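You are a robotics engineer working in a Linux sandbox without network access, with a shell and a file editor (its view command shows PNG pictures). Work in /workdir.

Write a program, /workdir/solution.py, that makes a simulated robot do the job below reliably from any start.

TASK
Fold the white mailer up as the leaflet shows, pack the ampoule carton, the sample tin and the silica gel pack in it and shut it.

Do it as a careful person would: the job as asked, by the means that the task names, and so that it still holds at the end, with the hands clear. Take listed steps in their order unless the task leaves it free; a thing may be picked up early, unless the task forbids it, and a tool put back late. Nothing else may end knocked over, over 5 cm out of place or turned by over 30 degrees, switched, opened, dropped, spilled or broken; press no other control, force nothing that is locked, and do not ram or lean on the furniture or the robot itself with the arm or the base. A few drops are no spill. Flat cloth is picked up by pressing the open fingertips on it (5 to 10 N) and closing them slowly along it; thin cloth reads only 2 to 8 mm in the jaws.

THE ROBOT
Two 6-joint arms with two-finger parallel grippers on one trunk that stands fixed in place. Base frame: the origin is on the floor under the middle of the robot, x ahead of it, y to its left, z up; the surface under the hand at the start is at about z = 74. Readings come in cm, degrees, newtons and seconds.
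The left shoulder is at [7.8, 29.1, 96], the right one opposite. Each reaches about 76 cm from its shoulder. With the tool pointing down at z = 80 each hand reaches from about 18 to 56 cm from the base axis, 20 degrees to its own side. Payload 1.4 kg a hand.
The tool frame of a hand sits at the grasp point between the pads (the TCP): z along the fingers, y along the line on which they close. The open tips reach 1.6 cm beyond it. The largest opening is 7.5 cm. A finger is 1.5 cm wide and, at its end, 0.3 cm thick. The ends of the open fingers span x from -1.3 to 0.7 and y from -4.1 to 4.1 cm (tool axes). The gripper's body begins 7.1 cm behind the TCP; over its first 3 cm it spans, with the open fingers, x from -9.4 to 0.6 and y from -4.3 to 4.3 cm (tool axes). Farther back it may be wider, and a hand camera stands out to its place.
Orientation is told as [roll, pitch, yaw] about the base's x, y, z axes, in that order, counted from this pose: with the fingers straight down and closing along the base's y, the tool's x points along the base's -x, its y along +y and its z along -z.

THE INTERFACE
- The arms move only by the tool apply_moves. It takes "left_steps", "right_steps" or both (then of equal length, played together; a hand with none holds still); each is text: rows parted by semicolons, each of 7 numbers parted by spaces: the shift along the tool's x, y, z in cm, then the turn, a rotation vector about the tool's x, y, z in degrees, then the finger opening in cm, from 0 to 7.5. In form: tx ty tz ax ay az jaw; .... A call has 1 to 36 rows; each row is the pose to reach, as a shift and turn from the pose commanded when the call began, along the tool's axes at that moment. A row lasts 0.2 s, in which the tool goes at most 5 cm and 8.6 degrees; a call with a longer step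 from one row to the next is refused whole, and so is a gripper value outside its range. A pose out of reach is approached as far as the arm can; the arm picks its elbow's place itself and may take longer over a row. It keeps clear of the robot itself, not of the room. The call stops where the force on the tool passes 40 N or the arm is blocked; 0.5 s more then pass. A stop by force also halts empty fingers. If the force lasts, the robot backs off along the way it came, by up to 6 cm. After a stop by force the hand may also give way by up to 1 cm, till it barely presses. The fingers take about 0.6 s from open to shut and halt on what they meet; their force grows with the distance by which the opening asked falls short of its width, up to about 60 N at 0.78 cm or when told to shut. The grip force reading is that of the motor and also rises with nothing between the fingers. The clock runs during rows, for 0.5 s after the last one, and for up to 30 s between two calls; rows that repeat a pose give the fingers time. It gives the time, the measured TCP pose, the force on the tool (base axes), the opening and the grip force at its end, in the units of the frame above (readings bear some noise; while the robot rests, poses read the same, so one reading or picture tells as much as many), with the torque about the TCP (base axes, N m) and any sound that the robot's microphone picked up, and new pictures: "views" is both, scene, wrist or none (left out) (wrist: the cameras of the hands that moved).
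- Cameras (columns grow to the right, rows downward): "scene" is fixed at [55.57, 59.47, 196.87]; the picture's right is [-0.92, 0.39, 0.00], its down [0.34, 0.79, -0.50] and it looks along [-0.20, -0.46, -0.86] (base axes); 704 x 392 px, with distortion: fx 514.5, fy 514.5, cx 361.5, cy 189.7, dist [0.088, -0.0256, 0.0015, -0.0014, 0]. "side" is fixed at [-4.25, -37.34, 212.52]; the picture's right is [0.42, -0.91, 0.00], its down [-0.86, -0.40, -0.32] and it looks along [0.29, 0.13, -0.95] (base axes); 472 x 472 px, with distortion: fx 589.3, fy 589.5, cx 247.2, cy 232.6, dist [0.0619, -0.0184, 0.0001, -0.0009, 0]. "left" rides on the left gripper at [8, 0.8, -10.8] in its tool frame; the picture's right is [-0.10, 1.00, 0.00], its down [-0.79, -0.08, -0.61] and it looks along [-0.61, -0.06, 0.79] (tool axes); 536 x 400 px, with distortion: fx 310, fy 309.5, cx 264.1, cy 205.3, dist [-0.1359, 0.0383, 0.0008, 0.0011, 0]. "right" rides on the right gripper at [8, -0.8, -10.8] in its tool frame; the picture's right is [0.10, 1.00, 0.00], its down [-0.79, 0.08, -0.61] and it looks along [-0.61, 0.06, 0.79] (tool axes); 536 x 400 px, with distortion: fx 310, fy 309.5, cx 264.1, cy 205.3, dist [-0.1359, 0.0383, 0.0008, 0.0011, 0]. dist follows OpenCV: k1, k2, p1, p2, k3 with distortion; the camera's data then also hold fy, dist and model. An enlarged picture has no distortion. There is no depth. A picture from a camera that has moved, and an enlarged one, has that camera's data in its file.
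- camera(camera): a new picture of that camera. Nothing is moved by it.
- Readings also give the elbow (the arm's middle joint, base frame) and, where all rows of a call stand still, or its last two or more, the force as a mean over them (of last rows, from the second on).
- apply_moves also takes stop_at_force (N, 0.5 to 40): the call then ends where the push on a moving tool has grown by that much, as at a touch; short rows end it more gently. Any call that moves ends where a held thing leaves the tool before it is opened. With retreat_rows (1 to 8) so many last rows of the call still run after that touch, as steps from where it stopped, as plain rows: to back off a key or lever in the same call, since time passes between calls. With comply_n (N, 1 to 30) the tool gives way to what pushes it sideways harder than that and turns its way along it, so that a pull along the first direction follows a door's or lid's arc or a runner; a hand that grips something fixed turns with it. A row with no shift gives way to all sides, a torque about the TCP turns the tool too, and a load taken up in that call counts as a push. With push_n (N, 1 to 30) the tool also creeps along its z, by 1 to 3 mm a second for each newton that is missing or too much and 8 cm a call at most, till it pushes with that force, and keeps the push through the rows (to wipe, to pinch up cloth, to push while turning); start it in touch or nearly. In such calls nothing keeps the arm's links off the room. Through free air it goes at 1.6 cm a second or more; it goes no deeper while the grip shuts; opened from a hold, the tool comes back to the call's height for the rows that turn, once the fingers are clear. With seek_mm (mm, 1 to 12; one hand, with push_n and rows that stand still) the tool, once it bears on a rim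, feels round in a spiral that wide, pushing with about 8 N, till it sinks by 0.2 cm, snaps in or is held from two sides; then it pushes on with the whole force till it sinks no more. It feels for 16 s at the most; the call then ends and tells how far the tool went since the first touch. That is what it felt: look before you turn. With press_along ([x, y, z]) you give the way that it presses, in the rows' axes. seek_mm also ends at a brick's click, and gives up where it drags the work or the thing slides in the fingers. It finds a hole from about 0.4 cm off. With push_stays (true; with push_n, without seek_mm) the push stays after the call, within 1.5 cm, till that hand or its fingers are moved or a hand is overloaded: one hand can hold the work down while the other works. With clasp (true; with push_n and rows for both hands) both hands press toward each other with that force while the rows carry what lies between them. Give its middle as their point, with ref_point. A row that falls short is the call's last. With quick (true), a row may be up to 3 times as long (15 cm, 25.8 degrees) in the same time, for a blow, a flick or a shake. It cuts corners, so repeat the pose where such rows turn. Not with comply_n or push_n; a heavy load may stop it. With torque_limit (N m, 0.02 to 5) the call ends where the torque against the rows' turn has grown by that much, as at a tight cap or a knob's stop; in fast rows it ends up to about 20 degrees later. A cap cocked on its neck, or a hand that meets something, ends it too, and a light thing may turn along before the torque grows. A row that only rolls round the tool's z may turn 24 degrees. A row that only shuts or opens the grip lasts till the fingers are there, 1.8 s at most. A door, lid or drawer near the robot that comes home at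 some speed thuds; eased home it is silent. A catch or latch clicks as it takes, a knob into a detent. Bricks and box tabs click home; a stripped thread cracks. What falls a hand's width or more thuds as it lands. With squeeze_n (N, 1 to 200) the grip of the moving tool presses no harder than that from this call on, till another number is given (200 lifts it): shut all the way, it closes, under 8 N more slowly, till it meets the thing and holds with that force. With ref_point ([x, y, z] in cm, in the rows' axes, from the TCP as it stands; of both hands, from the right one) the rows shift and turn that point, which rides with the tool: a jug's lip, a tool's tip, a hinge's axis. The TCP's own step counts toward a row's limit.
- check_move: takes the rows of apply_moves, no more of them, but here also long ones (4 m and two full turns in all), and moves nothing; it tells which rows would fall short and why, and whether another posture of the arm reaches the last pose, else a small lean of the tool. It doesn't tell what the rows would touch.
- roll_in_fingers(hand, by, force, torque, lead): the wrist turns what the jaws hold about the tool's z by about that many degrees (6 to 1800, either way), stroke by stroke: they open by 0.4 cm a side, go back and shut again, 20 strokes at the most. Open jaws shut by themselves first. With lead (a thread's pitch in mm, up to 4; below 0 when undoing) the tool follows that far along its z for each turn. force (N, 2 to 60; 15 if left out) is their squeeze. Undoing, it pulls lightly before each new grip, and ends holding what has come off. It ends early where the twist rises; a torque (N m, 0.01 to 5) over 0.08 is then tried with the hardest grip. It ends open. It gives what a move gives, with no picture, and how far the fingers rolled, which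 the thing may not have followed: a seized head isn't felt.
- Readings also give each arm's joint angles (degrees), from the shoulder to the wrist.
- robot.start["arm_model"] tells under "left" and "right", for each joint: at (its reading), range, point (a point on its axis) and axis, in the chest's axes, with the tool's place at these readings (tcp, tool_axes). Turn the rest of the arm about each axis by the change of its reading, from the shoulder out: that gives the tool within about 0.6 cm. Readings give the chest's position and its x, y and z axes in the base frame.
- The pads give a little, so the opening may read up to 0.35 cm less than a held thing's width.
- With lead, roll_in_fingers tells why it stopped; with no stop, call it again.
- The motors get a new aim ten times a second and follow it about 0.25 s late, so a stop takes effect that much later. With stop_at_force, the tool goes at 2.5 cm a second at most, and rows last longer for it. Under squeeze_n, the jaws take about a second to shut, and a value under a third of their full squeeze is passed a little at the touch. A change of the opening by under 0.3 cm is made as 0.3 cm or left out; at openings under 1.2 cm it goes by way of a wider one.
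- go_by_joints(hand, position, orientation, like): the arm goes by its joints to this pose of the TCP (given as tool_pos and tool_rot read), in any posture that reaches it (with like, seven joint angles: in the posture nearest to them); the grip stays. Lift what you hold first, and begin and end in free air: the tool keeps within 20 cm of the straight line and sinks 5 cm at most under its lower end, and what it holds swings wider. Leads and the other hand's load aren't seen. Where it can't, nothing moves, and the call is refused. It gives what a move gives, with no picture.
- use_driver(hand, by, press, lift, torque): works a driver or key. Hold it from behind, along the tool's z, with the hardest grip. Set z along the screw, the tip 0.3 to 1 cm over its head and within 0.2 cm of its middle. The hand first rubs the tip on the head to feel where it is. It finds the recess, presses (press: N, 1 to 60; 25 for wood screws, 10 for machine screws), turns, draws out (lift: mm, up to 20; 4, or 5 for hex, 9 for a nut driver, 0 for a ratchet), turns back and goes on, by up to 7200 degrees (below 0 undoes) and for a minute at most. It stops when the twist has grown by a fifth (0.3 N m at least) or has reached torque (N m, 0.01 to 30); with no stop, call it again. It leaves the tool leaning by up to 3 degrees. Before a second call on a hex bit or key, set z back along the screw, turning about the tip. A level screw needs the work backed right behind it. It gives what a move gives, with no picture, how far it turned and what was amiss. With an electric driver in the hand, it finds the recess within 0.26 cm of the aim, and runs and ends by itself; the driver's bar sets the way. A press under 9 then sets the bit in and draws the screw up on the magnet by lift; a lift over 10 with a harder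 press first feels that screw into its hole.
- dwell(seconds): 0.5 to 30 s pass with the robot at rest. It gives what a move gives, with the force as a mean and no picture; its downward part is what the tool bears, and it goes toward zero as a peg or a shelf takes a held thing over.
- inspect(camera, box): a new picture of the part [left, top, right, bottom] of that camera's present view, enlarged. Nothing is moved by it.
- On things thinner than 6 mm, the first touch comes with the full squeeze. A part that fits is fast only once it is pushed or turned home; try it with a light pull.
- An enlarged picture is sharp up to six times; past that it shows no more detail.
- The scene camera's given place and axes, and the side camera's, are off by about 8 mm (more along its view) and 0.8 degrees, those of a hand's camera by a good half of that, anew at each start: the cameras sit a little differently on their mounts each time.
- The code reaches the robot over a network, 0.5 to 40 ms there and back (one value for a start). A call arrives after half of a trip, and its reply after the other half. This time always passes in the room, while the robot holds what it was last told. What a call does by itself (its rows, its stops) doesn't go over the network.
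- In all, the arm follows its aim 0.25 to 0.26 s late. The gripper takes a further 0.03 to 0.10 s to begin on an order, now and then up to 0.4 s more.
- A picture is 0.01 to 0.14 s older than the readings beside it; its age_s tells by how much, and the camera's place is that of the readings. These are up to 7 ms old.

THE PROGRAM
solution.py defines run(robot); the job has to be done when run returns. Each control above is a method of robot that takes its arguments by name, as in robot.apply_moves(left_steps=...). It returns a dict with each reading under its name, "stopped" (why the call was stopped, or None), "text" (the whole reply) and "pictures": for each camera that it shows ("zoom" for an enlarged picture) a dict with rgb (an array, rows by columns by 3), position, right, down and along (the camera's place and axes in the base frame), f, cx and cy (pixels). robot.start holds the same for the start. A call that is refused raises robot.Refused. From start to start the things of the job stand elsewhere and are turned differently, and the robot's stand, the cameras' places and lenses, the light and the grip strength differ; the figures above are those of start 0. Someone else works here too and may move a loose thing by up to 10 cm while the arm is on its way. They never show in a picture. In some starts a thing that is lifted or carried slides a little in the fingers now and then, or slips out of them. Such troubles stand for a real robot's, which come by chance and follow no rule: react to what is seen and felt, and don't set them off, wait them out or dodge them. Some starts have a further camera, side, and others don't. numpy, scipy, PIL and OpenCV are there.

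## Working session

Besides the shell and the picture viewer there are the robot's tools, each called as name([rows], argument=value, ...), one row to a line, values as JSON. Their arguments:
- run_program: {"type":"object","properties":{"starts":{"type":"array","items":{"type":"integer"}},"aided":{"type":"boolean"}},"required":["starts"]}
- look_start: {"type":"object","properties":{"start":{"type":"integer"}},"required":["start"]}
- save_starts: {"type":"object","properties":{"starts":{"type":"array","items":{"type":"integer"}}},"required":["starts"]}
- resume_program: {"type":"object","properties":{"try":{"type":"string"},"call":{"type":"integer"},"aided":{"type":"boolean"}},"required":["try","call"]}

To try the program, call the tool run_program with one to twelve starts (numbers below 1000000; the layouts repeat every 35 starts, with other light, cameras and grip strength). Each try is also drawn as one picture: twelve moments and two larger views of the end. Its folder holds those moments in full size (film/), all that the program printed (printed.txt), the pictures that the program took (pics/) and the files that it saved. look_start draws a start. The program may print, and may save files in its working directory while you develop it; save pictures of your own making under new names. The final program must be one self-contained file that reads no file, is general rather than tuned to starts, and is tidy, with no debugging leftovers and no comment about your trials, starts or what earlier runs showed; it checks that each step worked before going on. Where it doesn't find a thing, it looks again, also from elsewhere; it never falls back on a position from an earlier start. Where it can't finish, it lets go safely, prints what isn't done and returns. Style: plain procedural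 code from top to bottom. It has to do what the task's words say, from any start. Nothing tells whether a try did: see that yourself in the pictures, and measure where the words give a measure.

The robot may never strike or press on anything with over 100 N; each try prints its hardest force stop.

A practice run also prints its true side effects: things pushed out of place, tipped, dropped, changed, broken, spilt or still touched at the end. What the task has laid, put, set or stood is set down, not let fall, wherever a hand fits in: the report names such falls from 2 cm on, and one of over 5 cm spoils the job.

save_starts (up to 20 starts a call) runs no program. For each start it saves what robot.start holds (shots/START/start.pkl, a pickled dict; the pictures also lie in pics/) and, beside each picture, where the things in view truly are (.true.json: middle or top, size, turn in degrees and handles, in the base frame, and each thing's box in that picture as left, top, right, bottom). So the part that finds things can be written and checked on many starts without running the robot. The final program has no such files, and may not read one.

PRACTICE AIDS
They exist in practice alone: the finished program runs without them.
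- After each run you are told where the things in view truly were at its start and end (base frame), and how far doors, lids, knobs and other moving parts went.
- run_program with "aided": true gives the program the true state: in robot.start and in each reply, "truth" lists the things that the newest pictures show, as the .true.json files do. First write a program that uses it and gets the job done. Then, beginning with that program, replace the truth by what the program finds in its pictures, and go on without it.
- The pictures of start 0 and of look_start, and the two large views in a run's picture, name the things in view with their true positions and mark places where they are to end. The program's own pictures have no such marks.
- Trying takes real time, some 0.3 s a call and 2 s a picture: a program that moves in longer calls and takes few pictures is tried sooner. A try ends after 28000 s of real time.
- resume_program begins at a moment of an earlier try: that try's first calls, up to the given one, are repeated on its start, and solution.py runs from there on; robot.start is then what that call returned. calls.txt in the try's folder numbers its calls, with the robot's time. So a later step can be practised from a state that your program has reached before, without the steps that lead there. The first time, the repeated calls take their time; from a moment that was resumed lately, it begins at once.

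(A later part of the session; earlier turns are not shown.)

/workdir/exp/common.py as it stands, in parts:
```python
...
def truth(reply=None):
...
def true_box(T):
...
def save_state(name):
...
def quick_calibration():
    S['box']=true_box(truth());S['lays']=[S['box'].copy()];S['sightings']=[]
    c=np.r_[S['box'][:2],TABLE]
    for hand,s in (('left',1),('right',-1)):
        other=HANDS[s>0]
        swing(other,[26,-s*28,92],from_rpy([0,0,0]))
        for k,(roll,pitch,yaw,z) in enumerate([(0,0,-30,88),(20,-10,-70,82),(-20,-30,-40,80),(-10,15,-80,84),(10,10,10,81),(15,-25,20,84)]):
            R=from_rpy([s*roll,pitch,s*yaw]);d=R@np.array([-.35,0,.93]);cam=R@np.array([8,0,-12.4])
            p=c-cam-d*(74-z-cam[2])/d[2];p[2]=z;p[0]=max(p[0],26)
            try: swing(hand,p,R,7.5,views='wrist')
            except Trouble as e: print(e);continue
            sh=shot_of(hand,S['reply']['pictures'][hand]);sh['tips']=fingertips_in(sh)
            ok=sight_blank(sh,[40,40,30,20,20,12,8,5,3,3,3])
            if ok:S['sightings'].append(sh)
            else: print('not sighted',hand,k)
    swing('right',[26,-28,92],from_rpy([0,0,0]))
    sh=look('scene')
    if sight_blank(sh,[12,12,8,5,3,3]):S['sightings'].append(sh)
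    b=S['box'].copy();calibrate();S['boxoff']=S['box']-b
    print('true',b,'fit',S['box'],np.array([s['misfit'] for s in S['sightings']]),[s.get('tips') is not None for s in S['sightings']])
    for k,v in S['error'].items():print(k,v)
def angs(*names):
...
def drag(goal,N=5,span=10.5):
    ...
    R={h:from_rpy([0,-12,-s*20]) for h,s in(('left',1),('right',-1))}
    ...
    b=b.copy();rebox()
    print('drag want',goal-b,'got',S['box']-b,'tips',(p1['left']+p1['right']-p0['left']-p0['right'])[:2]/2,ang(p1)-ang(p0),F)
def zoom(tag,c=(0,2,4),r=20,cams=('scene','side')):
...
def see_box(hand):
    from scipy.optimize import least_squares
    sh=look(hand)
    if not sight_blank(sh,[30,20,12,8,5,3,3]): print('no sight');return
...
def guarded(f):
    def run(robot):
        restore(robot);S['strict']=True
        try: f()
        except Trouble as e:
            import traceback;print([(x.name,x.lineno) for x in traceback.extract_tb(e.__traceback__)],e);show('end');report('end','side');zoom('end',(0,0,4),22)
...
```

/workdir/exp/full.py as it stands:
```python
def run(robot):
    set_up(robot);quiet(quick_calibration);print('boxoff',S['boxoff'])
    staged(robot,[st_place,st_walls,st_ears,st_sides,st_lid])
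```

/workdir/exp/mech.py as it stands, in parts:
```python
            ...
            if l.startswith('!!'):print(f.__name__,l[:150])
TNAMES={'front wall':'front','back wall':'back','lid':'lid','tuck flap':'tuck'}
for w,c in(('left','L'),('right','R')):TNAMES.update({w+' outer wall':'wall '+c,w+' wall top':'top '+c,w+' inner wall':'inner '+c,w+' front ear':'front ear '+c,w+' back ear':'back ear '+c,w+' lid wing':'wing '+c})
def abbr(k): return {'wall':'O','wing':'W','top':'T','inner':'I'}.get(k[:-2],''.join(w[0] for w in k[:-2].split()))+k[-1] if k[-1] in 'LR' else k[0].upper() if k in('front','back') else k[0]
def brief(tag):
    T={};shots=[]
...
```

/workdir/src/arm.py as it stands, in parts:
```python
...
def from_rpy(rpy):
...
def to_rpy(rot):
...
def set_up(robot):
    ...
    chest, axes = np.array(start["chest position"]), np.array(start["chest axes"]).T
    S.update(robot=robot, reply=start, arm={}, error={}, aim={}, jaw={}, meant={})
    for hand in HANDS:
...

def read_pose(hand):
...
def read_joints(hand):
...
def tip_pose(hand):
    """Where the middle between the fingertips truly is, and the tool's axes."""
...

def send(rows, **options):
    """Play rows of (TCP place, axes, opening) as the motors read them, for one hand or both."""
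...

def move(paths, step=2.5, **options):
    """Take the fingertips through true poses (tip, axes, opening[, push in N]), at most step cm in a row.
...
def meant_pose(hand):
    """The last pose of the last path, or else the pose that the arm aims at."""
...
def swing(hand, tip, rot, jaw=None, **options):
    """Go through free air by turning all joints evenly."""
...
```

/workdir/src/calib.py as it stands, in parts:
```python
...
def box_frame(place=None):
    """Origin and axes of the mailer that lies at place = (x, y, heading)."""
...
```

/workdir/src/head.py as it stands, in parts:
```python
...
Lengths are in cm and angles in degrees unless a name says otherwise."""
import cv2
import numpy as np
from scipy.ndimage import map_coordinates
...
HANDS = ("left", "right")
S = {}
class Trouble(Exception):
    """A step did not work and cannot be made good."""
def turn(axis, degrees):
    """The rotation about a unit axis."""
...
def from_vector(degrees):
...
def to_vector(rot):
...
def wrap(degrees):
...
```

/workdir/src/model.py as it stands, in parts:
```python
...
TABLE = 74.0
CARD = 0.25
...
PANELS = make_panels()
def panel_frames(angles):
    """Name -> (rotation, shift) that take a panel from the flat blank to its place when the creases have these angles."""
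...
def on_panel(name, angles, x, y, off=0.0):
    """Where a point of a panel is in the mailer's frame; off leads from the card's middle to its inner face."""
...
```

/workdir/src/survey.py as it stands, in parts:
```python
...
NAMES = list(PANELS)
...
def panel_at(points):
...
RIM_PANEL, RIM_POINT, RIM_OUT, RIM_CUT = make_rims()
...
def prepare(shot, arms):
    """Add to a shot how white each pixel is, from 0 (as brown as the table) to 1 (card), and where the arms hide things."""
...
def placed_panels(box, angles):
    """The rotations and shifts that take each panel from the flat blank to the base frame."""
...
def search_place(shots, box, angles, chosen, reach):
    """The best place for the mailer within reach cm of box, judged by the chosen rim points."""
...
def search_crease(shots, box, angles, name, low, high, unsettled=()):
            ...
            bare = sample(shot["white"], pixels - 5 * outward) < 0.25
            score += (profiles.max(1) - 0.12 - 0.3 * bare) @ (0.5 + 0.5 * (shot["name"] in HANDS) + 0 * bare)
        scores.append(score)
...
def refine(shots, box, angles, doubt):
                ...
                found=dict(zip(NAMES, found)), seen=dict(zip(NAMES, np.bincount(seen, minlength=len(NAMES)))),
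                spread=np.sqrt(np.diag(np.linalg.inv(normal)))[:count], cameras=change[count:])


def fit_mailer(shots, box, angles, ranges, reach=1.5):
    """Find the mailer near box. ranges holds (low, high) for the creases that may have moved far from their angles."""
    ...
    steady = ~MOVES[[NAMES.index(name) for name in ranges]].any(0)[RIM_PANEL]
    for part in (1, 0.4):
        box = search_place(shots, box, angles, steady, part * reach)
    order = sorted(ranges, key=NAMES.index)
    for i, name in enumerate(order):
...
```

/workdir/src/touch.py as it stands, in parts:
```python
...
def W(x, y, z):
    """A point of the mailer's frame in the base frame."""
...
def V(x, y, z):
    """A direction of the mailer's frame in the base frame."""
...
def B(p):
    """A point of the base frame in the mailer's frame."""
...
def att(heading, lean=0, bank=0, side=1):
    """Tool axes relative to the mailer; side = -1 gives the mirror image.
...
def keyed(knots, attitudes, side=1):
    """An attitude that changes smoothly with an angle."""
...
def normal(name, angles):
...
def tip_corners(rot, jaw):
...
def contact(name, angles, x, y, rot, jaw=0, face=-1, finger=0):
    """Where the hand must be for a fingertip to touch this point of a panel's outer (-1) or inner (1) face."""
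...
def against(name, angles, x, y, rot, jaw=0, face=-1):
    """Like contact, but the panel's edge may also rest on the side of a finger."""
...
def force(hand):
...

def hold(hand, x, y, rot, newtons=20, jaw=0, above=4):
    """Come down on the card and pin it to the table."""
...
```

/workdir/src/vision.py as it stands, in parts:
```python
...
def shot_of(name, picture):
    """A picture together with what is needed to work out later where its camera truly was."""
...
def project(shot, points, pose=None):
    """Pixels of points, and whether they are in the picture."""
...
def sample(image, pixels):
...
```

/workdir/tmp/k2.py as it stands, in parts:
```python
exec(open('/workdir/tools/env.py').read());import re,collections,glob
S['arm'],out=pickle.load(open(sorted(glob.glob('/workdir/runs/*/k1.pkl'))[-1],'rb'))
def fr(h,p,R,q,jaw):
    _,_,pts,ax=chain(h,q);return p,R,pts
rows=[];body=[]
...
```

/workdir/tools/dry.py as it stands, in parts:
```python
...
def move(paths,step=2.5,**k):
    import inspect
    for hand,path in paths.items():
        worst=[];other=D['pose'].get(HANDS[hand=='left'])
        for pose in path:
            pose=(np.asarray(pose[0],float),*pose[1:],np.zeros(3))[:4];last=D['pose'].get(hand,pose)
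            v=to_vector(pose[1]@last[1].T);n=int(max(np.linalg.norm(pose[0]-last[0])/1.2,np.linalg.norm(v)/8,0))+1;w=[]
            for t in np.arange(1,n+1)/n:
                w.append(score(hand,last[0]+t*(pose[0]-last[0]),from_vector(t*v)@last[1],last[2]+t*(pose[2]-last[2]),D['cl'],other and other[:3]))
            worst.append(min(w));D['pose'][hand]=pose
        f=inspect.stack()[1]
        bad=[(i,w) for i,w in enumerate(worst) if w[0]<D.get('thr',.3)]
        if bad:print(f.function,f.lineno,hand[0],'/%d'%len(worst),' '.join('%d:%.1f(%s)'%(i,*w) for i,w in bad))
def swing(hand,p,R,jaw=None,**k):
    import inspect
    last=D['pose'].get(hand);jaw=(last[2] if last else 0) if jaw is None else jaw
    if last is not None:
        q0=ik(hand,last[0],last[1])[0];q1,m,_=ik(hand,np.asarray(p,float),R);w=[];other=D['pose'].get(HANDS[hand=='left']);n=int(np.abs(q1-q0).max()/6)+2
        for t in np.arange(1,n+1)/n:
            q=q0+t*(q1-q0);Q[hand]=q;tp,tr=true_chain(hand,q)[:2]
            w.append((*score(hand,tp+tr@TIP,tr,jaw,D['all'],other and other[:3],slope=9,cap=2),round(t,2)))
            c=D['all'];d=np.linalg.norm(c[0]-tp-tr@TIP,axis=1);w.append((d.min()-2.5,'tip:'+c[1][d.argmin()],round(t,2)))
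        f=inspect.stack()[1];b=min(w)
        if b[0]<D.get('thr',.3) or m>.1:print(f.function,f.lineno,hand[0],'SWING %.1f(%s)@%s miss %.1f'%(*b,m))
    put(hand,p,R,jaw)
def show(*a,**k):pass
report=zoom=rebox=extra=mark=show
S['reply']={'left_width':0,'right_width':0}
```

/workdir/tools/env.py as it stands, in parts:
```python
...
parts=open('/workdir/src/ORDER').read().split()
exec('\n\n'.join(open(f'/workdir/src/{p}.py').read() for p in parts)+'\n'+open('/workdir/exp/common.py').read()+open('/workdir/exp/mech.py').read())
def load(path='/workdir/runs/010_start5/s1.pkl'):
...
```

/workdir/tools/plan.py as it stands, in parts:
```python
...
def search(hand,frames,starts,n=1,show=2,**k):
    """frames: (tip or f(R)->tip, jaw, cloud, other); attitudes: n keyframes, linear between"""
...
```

```bash
cd /workdir
python3 - <<'E'
s=open('src/survey.py').read()
s=s.replace("""score += (profiles.max(1) - 0.12 - 0.3 * bare) @ (0.5 + 0.5 * (shot["name"] in HANDS) + 0 * bare)""","""score += (profiles.max(1) - 0.12 - 0.3 * bare).sum() * (1 if shot["name"] in HANDS else 0.5)""")
s=s.replace(""",
                spread=np.sqrt(np.diag(np.linalg.inv(normal)))[:count], cameras=change[count:])""",""",
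                spread=np.sqrt(np.diag(np.linalg.inv(normal)))[:3])""")
s+='''

def zoom_on(points, margin=3.0):
    """An enlarged picture of these points from the scene camera."""
    scene = S["scene"]
    pixels = project(scene, points)[0]
    margin *= scene["f"][0] / np.linalg.norm(points[0] - scene["pose"][0])
    size = np.array(scene["rgb"].shape[1::-1])
    low = np.clip(pixels.min(0) - margin, 0, size - 30)
    return look("scene", [*low, *np.clip(pixels.max(0) + margin, low + 30, size)])


def survey(ranges=None, **expected):
    """Bring S["box"] and S["angles"] up to date. ranges names the creases that may have moved far, with their limits."""
    ranges = ranges or {}
    angles = {**S["angles"], **expected}
    arms = {hand: (read_joints(hand), S["reply"][hand + "_width"]) for hand in HANDS}
    shots = [prepare(look(hand), arms) for hand in HANDS]
    for reaches in ((1.5,), (5,), (12,)):
        rots, shifts = placed_panels(S["box"], angles)
        rim = np.einsum("nij,nj->ni", rots[RIM_PANEL], RIM_POINT) + shifts[RIM_PANEL]
        views = shots + [prepare(zoom_on(rim, reaches[0] + 1), arms)]
        fit = fit_mailer(views, S["box"], angles, ranges, reaches[0])
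        found, seen = sum(fit["found"].values()), sum(fit["seen"].values())
        if found > max(60, 0.4 * seen) and (fit["spread"] < (0.2, 0.2, 1.0)).all():
            S.update(box=fit["box"], angles=fit["angles"], fit=fit)
            return
    raise Trouble("the mailer is not where it was and cannot be made out")
'''
s=s.replace("for reaches in ((1.5,), (5,), (12,)):","for reach in (1.5, 5, 12):").replace("reaches[0]","reach")
s=s.replace("""    for part in (1, 0.4):
        box = search_place(shots, box, angles, steady, part * reach)
""","""    while reach > 0.5:
        box = search_place(shots, box, angles, steady, reach)
        reach *= 0.35
""").replace('def survey(ranges=None, **expected):','def survey(ranges=None):').replace('''    angles = {**S["angles"], **expected}\n''','''    angles = S["angles"]\n''')
open('src/survey.py','w').write(s)

s=open('src/arm.py').read()
i=s.index('def send(');j=s.index('def move(')
s=s[:i]+'''def bridge(start, end):
    """Rows that lead from one (TCP place, axes) to another (TCP place, axes, opening) in allowed steps."""
    twist = to_vector(end[1] @ start[1].T)
    count = int(max(np.linalg.norm(end[0] - start[0]) / 1.0, np.linalg.norm(twist) / 4)) + 1
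    return [(start[0] + t * (end[0] - start[0]), from_vector(t * twist) @ start[1], end[2])
            for t in np.arange(1, count + 1) / count]


def padded(rows):
    count = max(map(len, rows.values()))
    return {hand: poses + poses[-1:] * (count - len(poses)) for hand, poses in rows.items()}


def send(rows, **options):
    """Play rows of (TCP place, axes, opening) as the motors read them, for one hand or both.

    Card that slides out of the jaws ends a call; the remaining rows are then played on.
    Gives False if the touch that was asked for by stop_at_force came."""
    for hand in rows:
        S["meant"].pop(hand, None)
    while len(next(iter(rows.values()))):
        steps = {}
        for hand, poses in rows.items():
            p0, rot0 = S["aim"][hand]
            steps[hand + "_steps"] = ";".join(
                " ".join("%.3f" % v for v in (*(rot0.T @ (p - p0)), *to_vector(rot0.T @ rot), np.clip(jaw, 0, 7.5)))
                for p, rot, jaw in poses[:36])
        reply = S["reply"] = S["robot"].apply_moves(**steps, **options)
        S["clicks"] += sum(line.count("click") for line in reply["text"].split("\\n") if "heard" in line)
        for hand, poses in rows.items():
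            S["aim"][hand], S["jaw"][hand] = poses[:36][-1][:2], poses[:36][-1][2]
        if reply["stopped"] and "left the tool" in reply["stopped"]:
            row = int(re.search(r"row (\\d+)", reply["stopped"]).group(1))
            rest = {hand: rows[hand][min(row, len(rows[hand]) - 1):] if hand in rows else [(*S["aim"][hand], S["jaw"][hand])]
                    for hand in HANDS}
            S["aim"] = {hand: read_pose(hand) for hand in HANDS}
            lead = padded({hand: bridge(S["aim"][hand], rest[hand][0]) for hand in HANDS})
            rows = padded({hand: lead[hand] + rest[hand][1:] for hand in HANDS})
        elif reply["stopped"]:
            S["aim"], S["meant"] = {hand: read_pose(hand) for hand in HANDS}, {}
            if "stop_at_force" in options:
                return False
            raise Trouble(reply["stopped"])
        else:
            for hand in rows:
                if hand + " hand out of reach" in reply["text"]:
                    take_up_aim(hand)
                    raise Trouble("the %s hand fell short of its pose" % hand)
            rows = {hand: poses[36:] for hand, poses in rows.items()}
    return True


def take_up_aim(hand):
    """Make the robot aim at the pose that the hand has, after a call that left its aim unknown."""
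    p, rot = S["aim"][hand] = read_pose(hand)
    S["meant"].pop(hand, None)
    try:
        S["reply"] = S["robot"].go_by_joints(hand=hand, position=p.tolist(), orientation=to_rpy(rot).tolist())
    except S["robot"].Refused:
        pass


'''+s[j:]
s=s.replace("aim={}, jaw={}, meant={})","aim={}, jaw={}, meant={}, clicks=0, angles=dict.fromkeys(PANELS, 0.0))")
open('src/arm.py','w').write(s)
s=open('src/head.py').read()
s=s.replace("import cv2\n","import re\n\nimport cv2\n").replace("from scipy.optimize import least_squares\n","")
open('src/head.py','w').write(s)
s=open('src/touch.py').read()
i=s.index('def hold(')
s=s[:i]+'''def hand_on(side):
    return HANDS[side > 0]


def named(panel, side):
    return panel + (" R" if side > 0 else " L")


def shift(hand, *ways, step=2.5):
    """Move a hand by these offsets from its last pose, keeping its attitude."""
    p, rot, jaw, _ = meant_pose(hand)
    move({hand: [(p + way, rot, jaw) for way in ways]}, step=step)


def set_jaw(hand, jaw):
    p, rot, _, _ = meant_pose(hand)
    move({hand: [(p, rot, jaw)] * 2})
    return S["reply"][hand + "_width"]


def press(hand, newtons):
    """Press down where the hand is, without pushing sideways."""
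    p, rot, jaw, push = meant_pose(hand)
    for wanted in (0.65 * newtons, newtons):
        push = push - (wanted * Z - force(hand)) * (0.6, 0.6, 1)
        move({hand: [(p, rot, jaw, push)]}, step=0.3)


def hold(hand, x, y, rot, newtons=20, jaw=0, above=5):
    """Come down on the card and pin it to the table."""
    def spot(height):
        return W(x, y, CARD + height) - Z * tip_corners(rot, jaw)[:, 2].min() * (jaw > 0)

    swing(hand, spot(above + 3), rot, jaw)
    before = S["box"]
    survey()
    if np.abs((S["box"] - before) / (2, 2, 6)).max() > 1:
        raise Trouble("the mailer has been moved")
    move({hand: [(spot(above), rot, jaw), (spot(1.2), rot, jaw)]}, step=2)
    move({hand: [(spot(0.03), rot, jaw), (spot(0.03), rot, jaw, -5 * Z)]}, step=0.3)
    press(hand, newtons)
    survey()


def let_up(hand, height):
    back = -0.8 * meant_pose(hand)[1][:, 2]
    shift(hand, 0 * back, back, back + height * Z, step=1.5)


def unpinch(hand):
    """Open the jaws and draw the hand back along its fingers."""
    shift(hand, 0 * Z)
    set_jaw(hand, 3)
    shift(hand, -8 * meant_pose(hand)[1][:, 2], step=1.5)


def park(side):
    """Take a hand to its place beside and above the mailer, from where its camera sees it."""
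    swing(hand_on(side), W(18 * side, -4, 16), att(165, 26, 0, side), 7.5)


def back_off():
    """Let go of whatever the hands touch and draw them back along their fingers."""
    for hand in sorted(HANDS, key=lambda hand: abs(force(hand)[2])):
        try:
            if S["reply"][hand + "_finger_force"] > 5:
                set_jaw(hand, min(7.5, S["reply"][hand + "_width"] + 1.5))
            p, rot = tip_pose(hand)
            if p[2] < TABLE + 14:
                back = -9 * rot[:, 2]
                shift(hand, 0.3 * back, back, back + max(0, TABLE + 14 - (p + back)[2]) * Z, step=1)
        except Trouble as trouble:
            print("While drawing back:", trouble)
'''
open('src/touch.py','w').write(s)
E
cat > src/fold.py <<'E'
# ---------------------------------------------------------------- folding the tray
def lift_wing():
    """Bend the left lid wing up by its edge, so that a finger can get under the blank there."""
    hold("right", 1, 17.5, att(118, 35), 22)
    holding = meant_pose("right")
    rot, jaw, inward, radius = att(90, 20, -14), 3, V(1, 0, 0), 5.67
    corners = tip_corners(rot, jaw)
    lowest = corners[corners[:, 2] < corners[:, 2].min() + 0.3]
    edge = W(-13.88, 19.2, 0) - Z * corners[:, 2].min() - inward * (lowest @ inward).max()

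    def at(angle, overlap, up=0):
        a = np.radians(angle)
        return edge + (radius * (1 - np.cos(a)) + overlap) * inward + (radius * np.sin(a) + up) * Z, rot, jaw

    def countering(newtons):
        return (*holding[:3], holding[3] - newtons * inward)

    swing("left", *at(0, -0.35, 6))
    move({"left": [at(0, -0.35, 0.8)]})
    move({"left": [at(0, -0.35, -0.25)]}, step=0.3)
    edge = edge + (tip_pose("left")[0] - edge)[2] * Z
    move({"left": [at(0, -0.35, -0.05), at(0, 3.4, 0.07)], "right": [countering(0), countering(6)]}, step=0.4)
    move({"left": [at(0, 3.4, 0.97)]}, step=0.12)
    move({"left": [at(angle, 3.4, 0.1) for angle in np.linspace(15, 34, 4)]}, step=0.35)
    move({"left": [at(34, -2.2), at(0, -1, 1)], "right": [countering(0)]}, step=1.2)
    move({"left": [at(0, -1, 0.1)]}, step=0.3)
    move({"left": [at(0, 2, 0.15), at(15, 2.2, -0.2), at(30, 2, -0.6), at(45, 1.4, -1)], "right": [countering(3)]}, step=0.5)
    move({"left": [at(angle, 0.9, -1.3) for angle in (55, 62, 70)], "right": [countering(0)]}, step=0.7)
    shift("left", V(-5, 0, 0), V(-7, 0, 2), step=1)
    let_up("right", 5)
    take_stock({"wing L": (0, 28, 60)})


def under_lid(crease, angle):
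    """The left hand's pose under the lid when all beyond a crease has been lifted by this angle."""
    rot = keyed([0, 90, 130], [(95, 12, -56), (80, 0, -50), (80, 5, -35)])(angle)
    p = against("lid", {crease: angle}, -6.6, 18.5, rot) + V(np.interp(angle, [0, 20, 50], [-2.6, -1.3, 0]), 0, 0)
    return np.r_[p[:2], max(p[2], TABLE + 0.9)], rot, 0


def slip_under_wing():
    rot = under_lid("back", 0)[1]
    swing("left", W(-19, 18.5, 6), rot, 0)
    move({"left": [(W(-17, 18.5, 3), rot, 0), (W(-14.5, 18.5, 0.7), rot, 0), (W(-11, 18.5, 0.7), rot, 0)]}, step=1)


def crease_front():
    """Pin the front wall and lift the rest of the blank, so that the wall stays up far enough for a finger."""
    hold("right", 0, -9, att(168, 22), jaw=4.2)
    slip_under_wing()
    move({"left": [under_lid("base", angle) for angle in (2, 6, 12, 20)]}, step=0.7)
    move({"left": [under_lid("base", angle) for angle in np.linspace(28, 60, 5)]}, step=1.5)
    move({"left": [under_lid("base", angle) for angle in (50, 40, 30, 20, 10, 2)]}, step=2)
    shift("left", V(-7, 0, 0), V(-11, 0, 6), step=2)
    let_up("right", 5)
    take_stock({"front": (0, 16, 40)})


def fold_back():
    """Fold the back wall far over, so that it springs back upright. The holding hand bends the lid back meanwhile."""
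    hold("right", 3, -3, att(125, 22, -27), 22)
    slip_under_wing()
    move({"left": [under_lid("back", angle) for angle in (2, 6, 12, 20, 30, 45)]}, step=0.8)
    move({"left": [under_lid("back", angle) for angle in np.linspace(55, 110, 7)]}, step=1.5)

    def at(angle, newtons, ahead=0, y=11.3, rot=att(5, 15, -32)):
        return contact("back", {"back": angle}, -4.5, y, rot), rot, 0, newtons * normal("back", {"back": angle + ahead})

    move({"left": [at(111, 3, 0, 14.5, att(42, 8, -36)), at(113, 5)]}, step=0.7)
    move({"left": [at(125, 6), at(135, 9)]}, step=0.4)
    for knot in ((145, 18, 5), (151, 22, 5), (156, 26), (160, 29), (162, 30)):
        if np.linalg.norm(force("left")) < 31:
            move({"left": [at(*knot)] * 2}, step=0.3)
    move({"left": [at(*knot) for knot in ((152, 8, 5), (140, 5, 5), (130, 3), (115, 2), (100, 0), (80, 0))]}, step=0.6)
    shift("left", V(-14, 2, -1))
    move({"left": [(W(-22, 0, 12), att(45, 20, -10), 0)]})
    let_up("right", 7)
    take_stock({"back": (0, 87, 100), "lid": (-50, -33, 10), "back ear L": (-60, -33, 0), "back ear R": (-60, -42, 0)})


def fold_front():
    """Get a finger under the front wall and fold it far over, so that it springs back upright."""
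    hold("right", 5.5, 2, att(180, 25, -4), above=8)

    def at(angle, newtons=0, ahead=0, deeper=0):
        rot = keyed([17, 85, 150, 170], [(176, 14, -17), (174, 26, -15), (171, 34, -8), (171, 32, -4)], -1)(angle)
        p = against("front", {"front": angle}, -4.5, -np.interp(angle, [100, 140], [11, 11.5]), rot) + V(0, deeper, 0)
        return p, rot, 0, newtons * normal("front", {"front": angle + ahead})

    rot = at(0)[1]
    swing("left", W(-10, -12, 11), att(4, 14, 8), 0)
    move({"left": [(W(-4.5, -13.4, 8), rot, 0), (W(-4.5, -13.4, 3), rot, 0)]})
    if S["angles"]["front"] < 45:
        move({"left": [(W(-4.5, -13.2, 0.5), rot, 0)]}, step=1)
        move({"left": [(W(-4.5, -11.5, 0.5), rot, 0), (W(-4.5, -10, 0.6), rot, 0), at(30, deeper=1.8), at(45, deeper=1.5)]},
             step=0.4)
    move({"left": [at(60, 5), at(75, 5)]}, step=0.6)
    survey({"front": (20, max(70, S["angles"]["front"]), 95)})
    move({"left": [at(angle, 5) for angle in (90, 105, 120, 135)]}, step=0.6)
    for knot in ((145, 13, 10), (153, 17, 10), (158, 20, 5), (162, 23)):
        if np.linalg.norm(force("left")) < 29:
            move({"left": [at(*knot)] * 2}, step=0.3)
    move({"left": [at(*knot) for knot in ((152, 8, 5), (140, 5, 5), (120, 3), (100, 1), (85,), (75,))]}, step=0.6)
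    shift("left", V(0, -2.5, 0), V(-3, -3, 7))
    let_up("right", 9)
    take_stock({"front": (0, 85, 100), "front ear L": (-60, -33, 0), "front ear R": (-60, -33, 0)})


# The hand's attitudes while an ear is at -45, 25, 95, 128 and 160 degrees, told as for the right hand.
EAR_ATTITUDES = {
    "back ear R": [(0, -45, -2), (30, -4, 29), (38, 0, 33), (48, 6, 35), (48, 14, 42)],
    "back ear L": [(95, 4, 52), (83, 18, 47), (74, 23, 33), (60, 23, 32), (52, 20, 35)],
    "front ear R": [(39, 11, 0), (45, 11, 5), (130, 27, 16), (149, 39, 26), (179, 35, 17)],
    "front ear L": [(22, 2, 12), (52, 18, 25), (96, 36, 36), (150, 39, 23), (180, 35, 17)]}


def fold_ear(side, wall):
    hand, name = hand_on(side), named(wall + " ear", side)
    first = min(S["angles"][name] - 4, 40)

    def at(angle, gap=0):
        angles = {**S["angles"], name: angle}
        rot = keyed([-45, 25, 95, 128, 160], EAR_ATTITUDES[name], side)(angle)
        y = np.interp(angle, [-45, 25, 95, 140], [7.8 if name == "back ear L" else 9.6, 8.4 if wall == "back" else 9, 9.3, 8.3])
        p = (against if angle < 100 else contact)(name, angles, 13.4 * side, y if wall == "back" else -y, rot)
        return p - gap * normal(name, angles), rot, 0

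    p, rot, _ = at(first, 1.1)
    way = -5 * rot[:, 2] if wall == "back" else V(2 * side, 0, 4.5)
    swing(hand, W(22 * side, 0, 11), att(75, 5, 25, side), 0)
    swing(hand, p + 1.7 * way + Z, rot, 0)
    move({hand: [(p + way, rot, 0), (p, rot, 0), at(first, 0.2)]}, step=1.2)
    move({hand: [at(angle) for angle in np.linspace(first, 145, 13)[1:]]}, step=0.8)
    move({hand: [at(160)] * 2}, step=0.4)
    move({hand: [at(angle) for angle in np.linspace(160, 72, 6)[1:]]}, step=1.2)
    shift(hand, V(2 * side, 0, 1), V(7 * side, 0, 7))


def pin_base(side):
    """Hold the base down from inside with the hand of this side."""
    if side > 0:
        hold("right", 5.5, 2, att(180, 25, -4), 18, above=9)
    else:
        hold("left", -4.5, -0.5, att(0, 25), 16, above=9)


def fold_ears(side):
    """Fold the back ear and the front ear of one side far over, so that they stay in."""
    pin_base(-side)
    ranges = {}
    for wall in ("back", "front"):
        name = named(wall + " ear", side)
        if S["angles"][name] < 62:
            fold_ear(side, wall)
        ranges.update({wall: (62, 78, 92), name: (-60, 79, 100)})
    let_up(hand_on(-side), 9)
    take_stock(ranges)


def straighten_walls():
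    """Folding the ears leans the front and back walls outward; push them upright again."""
    pin_base(-1)

    def front(angle, newtons=0):
        rot = att(176, 20, -15)
        return against("front", {"front": angle}, 5, -10.5, rot), rot, 0, newtons * normal("front", {"front": angle})

    def back(angle, newtons=0):
        rot = att(0, -45, 5)
        return contact("back", {"back": angle}, 8, 9.3, rot), rot, 0, newtons * normal("back", {"back": angle})

    p, rot = front(58)[:2]
    swing("right", p + 7 * Z, rot, 0)
    move({"right": [front(58), front(68)]})
    move({"right": [front(85, 2), front(97, 5), front(97, 5), front(85, 1), front(72)]}, step=0.4)
    move({"right": [(p + 7 * Z, rot, 0)]})
    p, rot = back(55)[:2]
    swing("right", W(22, 0, 10), att(60, 0, 20), 0)
    swing("right", p + V(12, 0, 5), rot, 0)
    move({"right": [(p + V(6, 0, 0), rot, 0), back(55), back(68)]}, step=1.2)
    move({"right": [back(85, 3), back(97, 7), back(97, 7), back(85, 1), back(70)]}, step=0.4)
    move({"right": [(p + V(6, 0, 0), rot, 0), (p + V(12, 0, 5), rot, 0)]})
    swing("right", W(22, 0, 12), att(70, 5, 20), 0)
    let_up("left", 9)
    take_stock({"front": (62, 83, 92), "back": (62, 83, 92)})


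def front_grip(side, angle, jaw=0, up=0):
    """The pose in which a hand has the front wall between its fingers while the wall stands at this angle."""
    return W(*on_panel("front", {"front": angle}, 2.5 * side, -9.4 - up)), turn(V(1, 0, 0), 90 - angle) @ att(180, 33, 0, side), jaw


def tilt_front(side, start, end):
    """Turn the front wall, which the hand of this side grips, from one angle to another."""
    hand = hand_on(side)
    p, rot, jaw, push = meant_pose(hand)
    p = p + front_grip(side, end)[0] - front_grip(side, start)[0]
    move({hand: [(p, turn(V(1, 0, 0), start - end) @ rot, jaw, push)]}, step=0.3)
    S["angles"]["front"] = end


def pinch(hand, pose):
    """Come down astride a wall and shut the jaws on it. pose(jaw, up) gives the hand's pose."""
    swing(hand, *pose(3.5, 7.5))
    before = S["box"]
    survey()
    if np.abs((S["box"] - before) / (2, 2, 6)).max() > 1:
        raise Trouble("the mailer has been moved")
    move({hand: [pose(3.5, 6), pose(3.5, 0)]}, step=1.2)
    move({hand: [pose(0, 0)] * 3})
    if not 0.1 < S["reply"][hand + "_width"] < 0.7:
        raise Trouble("the %s hand did not get hold of the card" % hand)


def raise_side(side, first):
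    """Lift the tray a little by its front wall, slide a finger under the side flap and stand the outer wall up."""
    hand, holder, wall = hand_on(side), hand_on(-side), named("wall", side)
    front = S["angles"]["front"]
    pinch(holder, lambda jaw, up: front_grip(-side, front, jaw, up))
    survey()
    attitude = keyed([0, 45, 90], [(90, 8, 52), (90, 14, 50), (90, 22, 42)], side)
    p, rot, jaw, _ = meant_pose(holder)

    def low(x, y, z):
        return W(x * side, y, z), attitude(0), 0

    def at(angle):
        push = np.interp(angle, [20, 40], [2, 4]) * normal(wall, {wall: angle})
        return contact(wall, {wall: angle}, 14.7 * side, -2, attitude(angle)), attitude(angle), 0, push

    swing(hand, *low(26, -3, 7))
    move({hand: [low(25.5, -3, 2), low(24.5, -3, 1)], holder: [(p, rot, jaw), (p + 2.5 * Z, rot, jaw)]}, step=1)
    move({hand: [low(22, -3, 1), low(21.8, -3, 2)]}, step=0.7)
    move({hand: [low(21.6, -3, 2.6)], holder: [(p, rot, jaw, -5 * Z)]}, step=0.4)
    if first:
        tilt_front(-side, front, 78)
    press(holder, 16)
    survey({wall: (0, 10, 20)})
    if S["angles"][wall] < 4:
        raise Trouble("the finger did not get under the side flap")
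    move({hand: [low(20.8, -2.5, 4.3), low(19.5, -2.5, 5.6), low(17.5, -2.5, 5.6)]}, step=0.7)
    move({hand: [low(15.8, -2, 3.2), at(26)]}, step=0.8)
    move({hand: [at(angle) for angle in (35, 45, 60, 75, 90)]}, step=0.5)
    S["angles"].update({named("front ear", side): 90, named("back ear", side): 90, named("top", side): 5})
    survey({wall: (30, 88, 92)})
    if S["angles"][wall] < 72:
        raise Trouble("the side wall did not come up")
    tilt_front(-side, 78 if first else front, 88)


def stand_back_wall(side):
    """Take the free back ear of this side between the fingers and pull the back wall upright by it."""
    hand, name = hand_on(side), named("back ear", side)
    wall, ear = S["angles"]["back"], S["angles"][name]

    def at(angle, ear_angle, jaw, up=0, newtons=0):
        rot = turn(V(1, 0, 0), angle - 90) @ att(90, 25, 0, side)
        p = W(*on_panel(name, {"back": angle, name: ear_angle}, 12.6 * side, 9.6))
        return p - up * rot[:, 2], rot, jaw, -newtons * Z

    swing(hand, *at(wall, ear, 3.5, 8)[:3])
    move({hand: [at(wall, ear, 3.5)]}, step=1.2)
    move({hand: [at(wall, ear + 6, 0)] * 3})
    move({hand: [at(86, ear + 6, 0, 0, 1)] * 2 + [at(91, ear + 6, 0, 0, 3)] * 2}, step=0.3)
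    unpinch(hand)


def seat_side(side, heights):
    """Squeeze the double wall and drag it down, once from each height, until its tabs click into their slots."""
    hand, rot, clicks = hand_on(side), att(90, 30, 0, side), S["clicks"]
    for x, z in heights:
        move({hand: [(W(x * side, -0.7, z), rot, 2.5)]}, step=0.5)
        set_jaw(hand, 0.8)
        move({hand: [(W(8.95 * side, -0.7, max(1.1, z - 1.1)), rot, 0.8, -10 * Z)] * 2}, step=0.3)
        set_jaw(hand, 2.5)
        if S["clicks"] > clicks:
            break
    set_jaw(hand, 3)
    move({hand: [(W(8.95 * side, -0.7, 9), rot, 3)]}, step=1.5)


def fold_side(side):
    """Stand a side wall up, roll its inner wall over the ears and seat it."""
    hand, holder = hand_on(side), hand_on(-side)
    wall, top, inner = (named(panel, side) for panel in ("wall", "top", "inner"))
    first, clicks = S["angles"][named("wall", -side)] < 70, S["clicks"]
    raise_side(side, first)
    attitude = keyed([0, 45, 90, 130, 180], [(90, 22, 42), (90, 22, 40), (90, 25, 28), (90, 28, 14), (90, 30, 2)], side)

    def at(rolled):
        angles, rot = {wall: 90, top: min(rolled, 80), inner: max(rolled - 80, 0)}, attitude(rolled)
        x = np.interp(rolled, [45, 90, 120, 155], [18.8, 19.3, 19.85, 22]) * side
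        span = np.interp(rolled, [40, 75, 180], [11.5, 9.6, 9.45]) - side * on_panel(inner, angles, x, 0, -CARD / 2)[0]
        jaw = max(0, span / abs(rot[:, 1] @ V(1, 0, 0)))
        push = np.interp(rolled, [0, 20, 75, 120], [4, 5, 4, 0]) * normal(inner, angles)
        return contact(inner, angles, x, -0.7, rot, jaw, finger=side), rot, jaw, push

    move({hand: [(contact(inner, {wall: 90, top: 10}, x * side, -1.3, attitude(0)), attitude(0), 0,
                  4 * normal(wall, {wall: 90})) for x in (16.6, 18.8)]}, step=0.6)
    move({hand: [at(rolled) for rolled in np.r_[np.linspace(22.5, 75, 6), np.linspace(84, 120, 5)]]}, step=0.6)
    if first:
        unpinch(holder)
        stand_back_wall(-side)
    move({hand: [at(rolled) for rolled in np.linspace(128, 160, 5)]}, step=0.6)
    if not first:
        unpinch(holder)
    seat_side(side, [(8.6, 1.4)] + [(8.95, 2.6)] * 3)
    S["seated"][side] = S["clicks"] > clicks
    S["angles"].update({"back": 89, "front": 88})
    take_stock({wall: (20, 90, 92), top: (20, 81, 100), inner: (0, 98, 110)})


def take_stock(ranges=None):
    """Park both hands and survey the mailer from there."""
    for side in (-1, 1):
        park(side)
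    survey(ranges)
E
python3 - <<'E'
s=open('/workdir/src/survey.py').read()
s=s.replace('''    ranges = ranges or {}
    angles = S["angles"]
''','''    angles = {**S["angles"], **{name: likely for name, (_, likely, _) in (ranges or {}).items()}}
    ranges = {name: (low, high) for name, (low, _, high) in (ranges or {}).items()}
''').replace('''ranges names the creases that may have moved far, with their limits."""''','''

    ranges holds (least, likely, most) for each crease that may have moved far."""''').replace('up to date. \n','up to date.\n')
open('/workdir/src/survey.py','w').write(s)
s=open('/workdir/src/arm.py').read()
s=s.replace("clicks=0, angles","clicks=0, seated={},\n             angles")
open('/workdir/src/arm.py','w').write(s)
E
cat > src/lid.py <<'E'
# ---------------------------------------------------------------- shutting the lid
def tray_grip(jaw=0, up=0):
    return W(-4, -5.9, 4.3 + up), att(180, 42, 0, -1), jaw


def hold_tray(goal):
    """Take the tray by its front wall with the left hand, bring it to goal and hold it down there."""
    pinch("left", tray_grip)
    start, path = S["box"], []
    for part in np.linspace(0, 1, 5):
        S["box"] = start + part * (goal - start)
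        path.append(tray_grip(0, 0.3))
    move({"left": path + [tray_grip()]}, step=1)
    press("left", 10)
    survey()


def stand_lid():
    """Push the lid from behind until it stays nearly upright."""
    rot, first = att(0, -50), S["angles"]["lid"]

    def at(angle):
        return against("lid", {"back": 89, "lid": angle}, 6, 18.5, rot), rot, 0

    swing("right", W(22, 2, 14), att(40, -10, 10), 0)
    swing("right", at(first - 10)[0] + V(12, 0, 3), rot, 0)
    if first < -22:
        move({"right": [(at(first - 10)[0] + V(6, 0, 0), rot, 0), at(first - 10)]}, step=1.5)
        move({"right": [at(angle) for angle in np.linspace(first, 2, 5)]}, step=0.8)
        move({"right": [at(-22)]}, step=1)
        shift("right", V(10, 0, 0))
    survey({"lid": (-40, -15, 20)})


def wing_pose(side, angle, lid, gap=0):
    """The hand's pose while it folds a wing: one finger pushes the wing, the other waits behind the lid."""
    name, rot = named("wing", side), att(3, -55, 0, side)
    angles = {"back": 90, "lid": lid + np.interp(angle, [0, 20, 80], [0, 6, 0]) * (side > 0), name: angle}
    radius, y = np.interp(angle, [60, 130], [4.2, 3.5]), np.interp(angle, [100, 162], [17.8, 17.2])
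    jaw = max(0, radius * np.sin(np.radians(angle)) + np.interp(angle, [0, 60, 100, 125], [0, 1.8, 1.8, 0.7]))
    if angle <= 90:
        p = against(name, angles, (8.21 + radius) * side, y, rot) + rot[:, 1] * side * jaw / 2
    else:
        p = contact(name, angles, (8.21 + radius) * side, y, rot, jaw, finger=-side)
    return p + gap * side * rot[:, 1], rot, jaw


def fold_wing(side, lid):
    """Fold a wing flat against the lid and squeeze both. Tells whether the jaws have two layers of card."""
    hand = hand_on(side)
    p, rot, _ = wing_pose(side, 0, lid - 6, 1.2)
    swing(hand, p + V(6 * side, 0, 2), rot, 0)
    move({hand: [(p, rot, 0)]}, step=1.5)
    move({hand: [wing_pose(side, angle, lid) for angle in np.linspace(0, 90, 7)]}, step=0.8)
    move({hand: [wing_pose(side, angle, lid) for angle in (105, 120, 135, 150, 162)]}, step=0.6)
    S["angles"].update({named("wing", side): 172, "lid": lid})
    return set_jaw(hand, 0.3) > 0.5


def leave_wing(side):
    hand = hand_on(side)
    set_jaw(hand, 2)
    move({hand: [wing_pose(side, angle, -1) for angle in (135, 115, 95, 80)]}, step=1)
    shift(hand, V(7 * side, 0, 3))
    S["angles"][named("wing", side)] = 97


def astride(lid, tuck, radius, wider=0, newtons=0, lean=25):
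    """The left hand's pose with one finger on the tuck flap, radius from its crease, and the other behind the lid."""
    angles, tilt = {"back": 90, "lid": lid, "tuck": tuck}, np.interp(lid, [12, 55], [0, 38])
    across, face = turn(X, tilt) @ Y, panel_frames(angles)["lid"][0][:, 2]
    rot = turn(V(1, 0, 0), tilt) @ att(180, lean, 0, -1)
    finger = B(contact("tuck", angles, -1, 23.84 + radius, rot, 1, finger=-1)) - across / 2
    to_crease = on_panel("lid", angles, 0, 23.84, -CARD / 2) - finger
    jaw = max(0, max(to_crease @ across, to_crease @ face / (across @ face)) + wider)
    return W(*(finger + across * jaw / 2)), rot, jaw, newtons * normal("tuck", angles)


def fold_tuck():
    """Fold the tuck flap well past square and keep it so between the left hand's fingers."""
    def at(tuck, newtons, wider=0):
        return astride(0.9 * newtons * np.cos(np.radians(tuck)), tuck, 4.4, wider, newtons, np.interp(tuck, [30, 110], [45, 25]))

    p, rot = at(0, 0)[:2]
    swing("left", p + V(-10, 1.5, -1), rot, 0)
    move({"left": [(p + V(-6, 1.5, 1), rot, 0), (p + V(0, 1.5, 0), rot, 0)]}, step=1.5)
    knots = ((0, 0), (12, 6), (30, 8), (45, 8), (60, 8), (75, 8, 1), (90, 8, 1.5), (102, 7, 1.5), (112, 6, 1.2))
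    move({"left": [at(*knot) for knot in knots]}, step=0.6)
    move({"left": [astride(0, tuck, 4.2) for tuck in (118, 126, 126)]}, step=0.6)


def brace_pose(x, gap, up=0):
    rot = att(95, -7, 50)
    return contact("back", {"back": 90}, x, 9.3, rot) + V(0, gap, up), rot, 0


def shut_lid():
    """Fold both wings and the tuck flap, lead them into the tray and press the lid down."""
    hold_tray(np.array([35.0, 0.0, -88.0]))
    stand_lid()
    if not fold_wing(1, min(S["angles"]["lid"] + 4, 0)):
        raise Trouble("the right wing did not fold")
    move({"right": [(*wing_pose(1, 162, -1)[:2], 0)] * 2}, step=0.5)
    unpinch("left")
    move({"left": [(W(-20, -4, 13), *meant_pose("left")[1:3])]})
    survey({"lid": (-15, -1, 15)})
    if not fold_wing(-1, -1):
        raise Trouble("the left wing did not fold")
    leave_wing(-1)
    survey({"wing L": (40, 91, 115)})
    fold_tuck()
    survey({"tuck": (20, 121, 135)})
    if S["angles"]["tuck"] < 100:
        raise Trouble("the tuck flap did not fold")
    leave_wing(1)
    swing("right", W(20, 6, 12), att(50, -20, 25), 0)
    swing("right", *brace_pose(13, 2, 2))
    survey({"wing R": (60, 115, 140)})
    move({"right": [brace_pose(8, 1.5), brace_pose(3, 1.2)]}, step=1.5)
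    move({"right": [brace_pose(3, -0.2)]}, step=0.4)
    knots = ((10, 126, 4.2), (22, 126, 4), (35, 126, 3.8), (48, 126, 3.6), (55, 126, 3.5), (62, 126, 3.4),
             (69, 126, 3.2), (71, 110, 2.8), (71, 100, 2.6))
    move({"left": [astride(*knot) for knot in knots]}, step=0.6)
    rot = turn(V(1, 0, 0), 25) @ att(180, 25, 0, -1)

    def on_lid(angle, newtons=0):
        return contact("lid", {"back": 90, "lid": angle}, 0, 21.6, rot, 6, finger=1), rot, 6, -newtons * Z

    move({"left": [on_lid(71)]}, step=0.5)
    move({"left": [on_lid(78, 2), on_lid(86, 4), on_lid(91, 6), on_lid(92, 10), on_lid(92, 10)]}, step=0.4)
    move({"left": [on_lid(85), on_lid(70)]}, step=1)
    shift("left", 7 * Z)
    shift("right", V(0, 1.5, 0), V(10, 2, 3))
    swing("right", W(22, 2, 13), att(90, 10, 25), 0)
    S["angles"].update({"back": 91, "tuck": 88, "wing L": 91, "wing R": 100})
    take_stock({"lid": (20, 91, 95)})
E
cat > src/steps.py <<'E'
# ---------------------------------------------------------------- the job
def until(done, step, what, tries=3):
    """Do a step, again if need be, until the pictures show it done."""
    for _ in range(tries):
        if done(S["angles"]):
            return
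        try:
            step()
        except Trouble as trouble:
            print("%s: %s" % (what, trouble))
            back_off()
            take_stock({name: (-70, S["angles"][name], 120) for name in NAMES[1:] if "top" not in name})
    if not done(S["angles"]):
        raise Trouble(what + " did not succeed")


def fold_walls():
    until(lambda a: a["wing L"] > 18, lift_wing, "lifting the lid wing")
    until(lambda a: a["front"] > 11, crease_front, "creasing the front wall")
    until(lambda a: a["back"] > 76, fold_back, "folding the back wall")
    until(lambda a: a["front"] > 79, fold_front, "folding the front wall")


def fold_all_ears():
    for side in (-1, 1):
        until(lambda a: min(a[named("front ear", side)], a[named("back ear", side)]) > 62, lambda: fold_ears(side),
              "folding the %s ears in" % hand_on(side))
    until(lambda a: min(a["front"], a["back"]) > 77, straighten_walls, "standing the walls upright")


def fold_sides():
    for side in (1, -1):
        until(lambda a: a[named("wall", side)] > 80 and a[named("top", side)] + a[named("inner", side)] > 160,
              lambda: fold_side(side), "folding the %s side" % hand_on(side))


def shut():
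    until(lambda a: a["back"] + a["lid"] > 175, shut_lid, "shutting the lid")
E
echo "head model arm vision calib touch survey fold lid steps" > src/ORDER; cp exp/mech.py exp/mech_088.py; python3 - <<'E'
s=open('/workdir/exp/mech.py').read()
i=s.index('TNAMES={');j=s.index('def brief')
open('/workdir/exp/mech.py','w').write(s[i:j]+'''import inspect
real_survey=survey;real_look=look
def look(name,box=None):
    r=S['robot'].camera(camera=name) if box is None else S['robot'].inspect(camera=name,box=[int(v) for v in box])
    S.setdefault('T',{}).update(truth(r));sh=shot_of(name,r['pictures'][name if box is None else 'zoom']);S.setdefault('took',[]).append(sh)
    return sh
def log(*a): print(*a,file=open('detail.txt','a'))
def survey(ranges=None):
    S['T']={};S['took']=[];old=S['box'].copy();olda=dict(S['angles']);S['nsnap']=S.get('nsnap',0)+1;who=[f.function for f in inspect.stack()[1:4]];who='/'.join([w for w in who if w not in('take_stock','until','<lambda>','staged')][:2]);ok=False
    try: real_survey(ranges);ok=True
    finally:
        T=S['T'];seen={TNAMES[k]:t['now'] for k,t in T.items() if k in TNAMES};tb=true_box(T)+S.get('boxoff',0) if 'white mailer' in T else S['box']
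        pickle.dump(dict(tag=who,shots=[{k:v for k,v in s.items() if k not in('white','hidden')} for s in S['took']],box=tb,old=old,olda=olda,ranges=ranges,ang={**S['angles'],**seen},seen=list(seen),error=S['error'],arm=S['arm'],tints=S['tints'],
            q={h:read_joints(h) for h in HANDS},jaw={h:S['reply'][h+'_width'] for h in HANDS}),open('snap%02d.pkl'%S['nsnap'],'wb'))
        e=S['box']-tb;e[2]=wrap(e[2]);A=S['angles'];f=S.get('fit',dict(found={0:0},seen={0:0}))
        bad=['%s%d(true %d)'%(abbr(k),round(A[k]),round(v)) for k,v in seen.items() if abs(A[k]-v)>(9 if k[:3] in('top','inn','win') else 5)]
        line=('%d %s t%.0f'%(S['nsnap'],who,S['reply']['time']),S['box'].round(1),'%d/%d'%(sum(f['found'].values()),sum(f['seen'].values())),' '.join('%s%d'%(abbr(k),round(A[k])) for k in (ranges or {}) if len(ranges)<8),*(['ERR',e.round(1)] if np.abs(e/(.3,.3,1.2)).max()>1 else []),*bad,'' if ok else 'FAILED')
        log(*line,{abbr(k):round(v) for k,v in seen.items() if abs(v)>2},T.get('white mailer',{}).get('tilt'))
        if not ok or bad or 'ERR' in line[4:5] or S.get('verbose') and inspect.stack()[1].function=='take_stock':print(*line)
def staged(stages):
    try:
        for f in stages:f();S.pop('took',0);save_state(f.__name__);log('saved',f.__name__,S['reply']['time'])
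        print('DONE seated',S['seated'],'t',S['reply']['time'])
    except Trouble as e:
        import traceback;print([(x.name,x.lineno) for x in traceback.extract_tb(e.__traceback__)][1:],e)
def dev_tints():
    S['tints']={};S['scene']=look('scene')
    for sh in [S['scene']]+[look(h) for h in HANDS]:
        im=cv2.GaussianBlur(sh['rgb'].astype('f4'),(0,0),.8)+6;c=np.log(im[...,2]/im[...,0]);o,a=box_frame();P=np.array([[x,y,CARD] for x in np.arange(-30,30,.7) for y in np.arange(-20,35,.7)]);u,ins=project(sh,P@a.T+o);on=panel_at(P)>=0
        v=sample(c,u);br=sample(sh['rgb'][...,0],u)>100;S['tints'][sh['name']]=(np.percentile(v[ins&~on&br],30),np.median(v[ins&on&br]))
def st_place():
    for h,s in(('left',1),('right',-1)):swing(h,[32,14*s,88],from_rpy([0,-12,-20*s]),0)
    goal=np.array([38.3,0,-85.5])
    for k in range(8):
        d=goal-S['box'];d[2]=wrap(d[2])
        if np.abs(d/[.6,1,3]).max()<1:break
        d=d*(1.35,1.35,1.9)+np.sign(d)*(.4,.3,2)*(np.abs(d/[.6,1,3])>.5);d=d/max(1,np.abs(d/[7,7,30]).max());drag(S['box']+d,4)
    for s in(-1,1):park(s)
    dev_tints();take_stock()
''')
s=open('/workdir/exp/common.py').read()
s=s.replace("    print('drag want'","    log('drag want'").replace("print('true',b,'fit'","log('true',b,'fit'").replace("for k,v in S['error'].items():print(k,v)","for k,v in S['error'].items():log(k,v)").replace("except Trouble as e: print(e);continue","except Trouble as e: log(e);continue")
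open('/workdir/exp/common.py','w').write(s)
open('/workdir/exp/full.py','w').write('''def run(robot):
    set_up(robot);quick_calibration();S['verbose']=1
    staged([st_place,fold_walls,fold_all_ears,fold_sides,shut])
''')
E
python3 build.py exp/full.py
```

```text
(no output)
```

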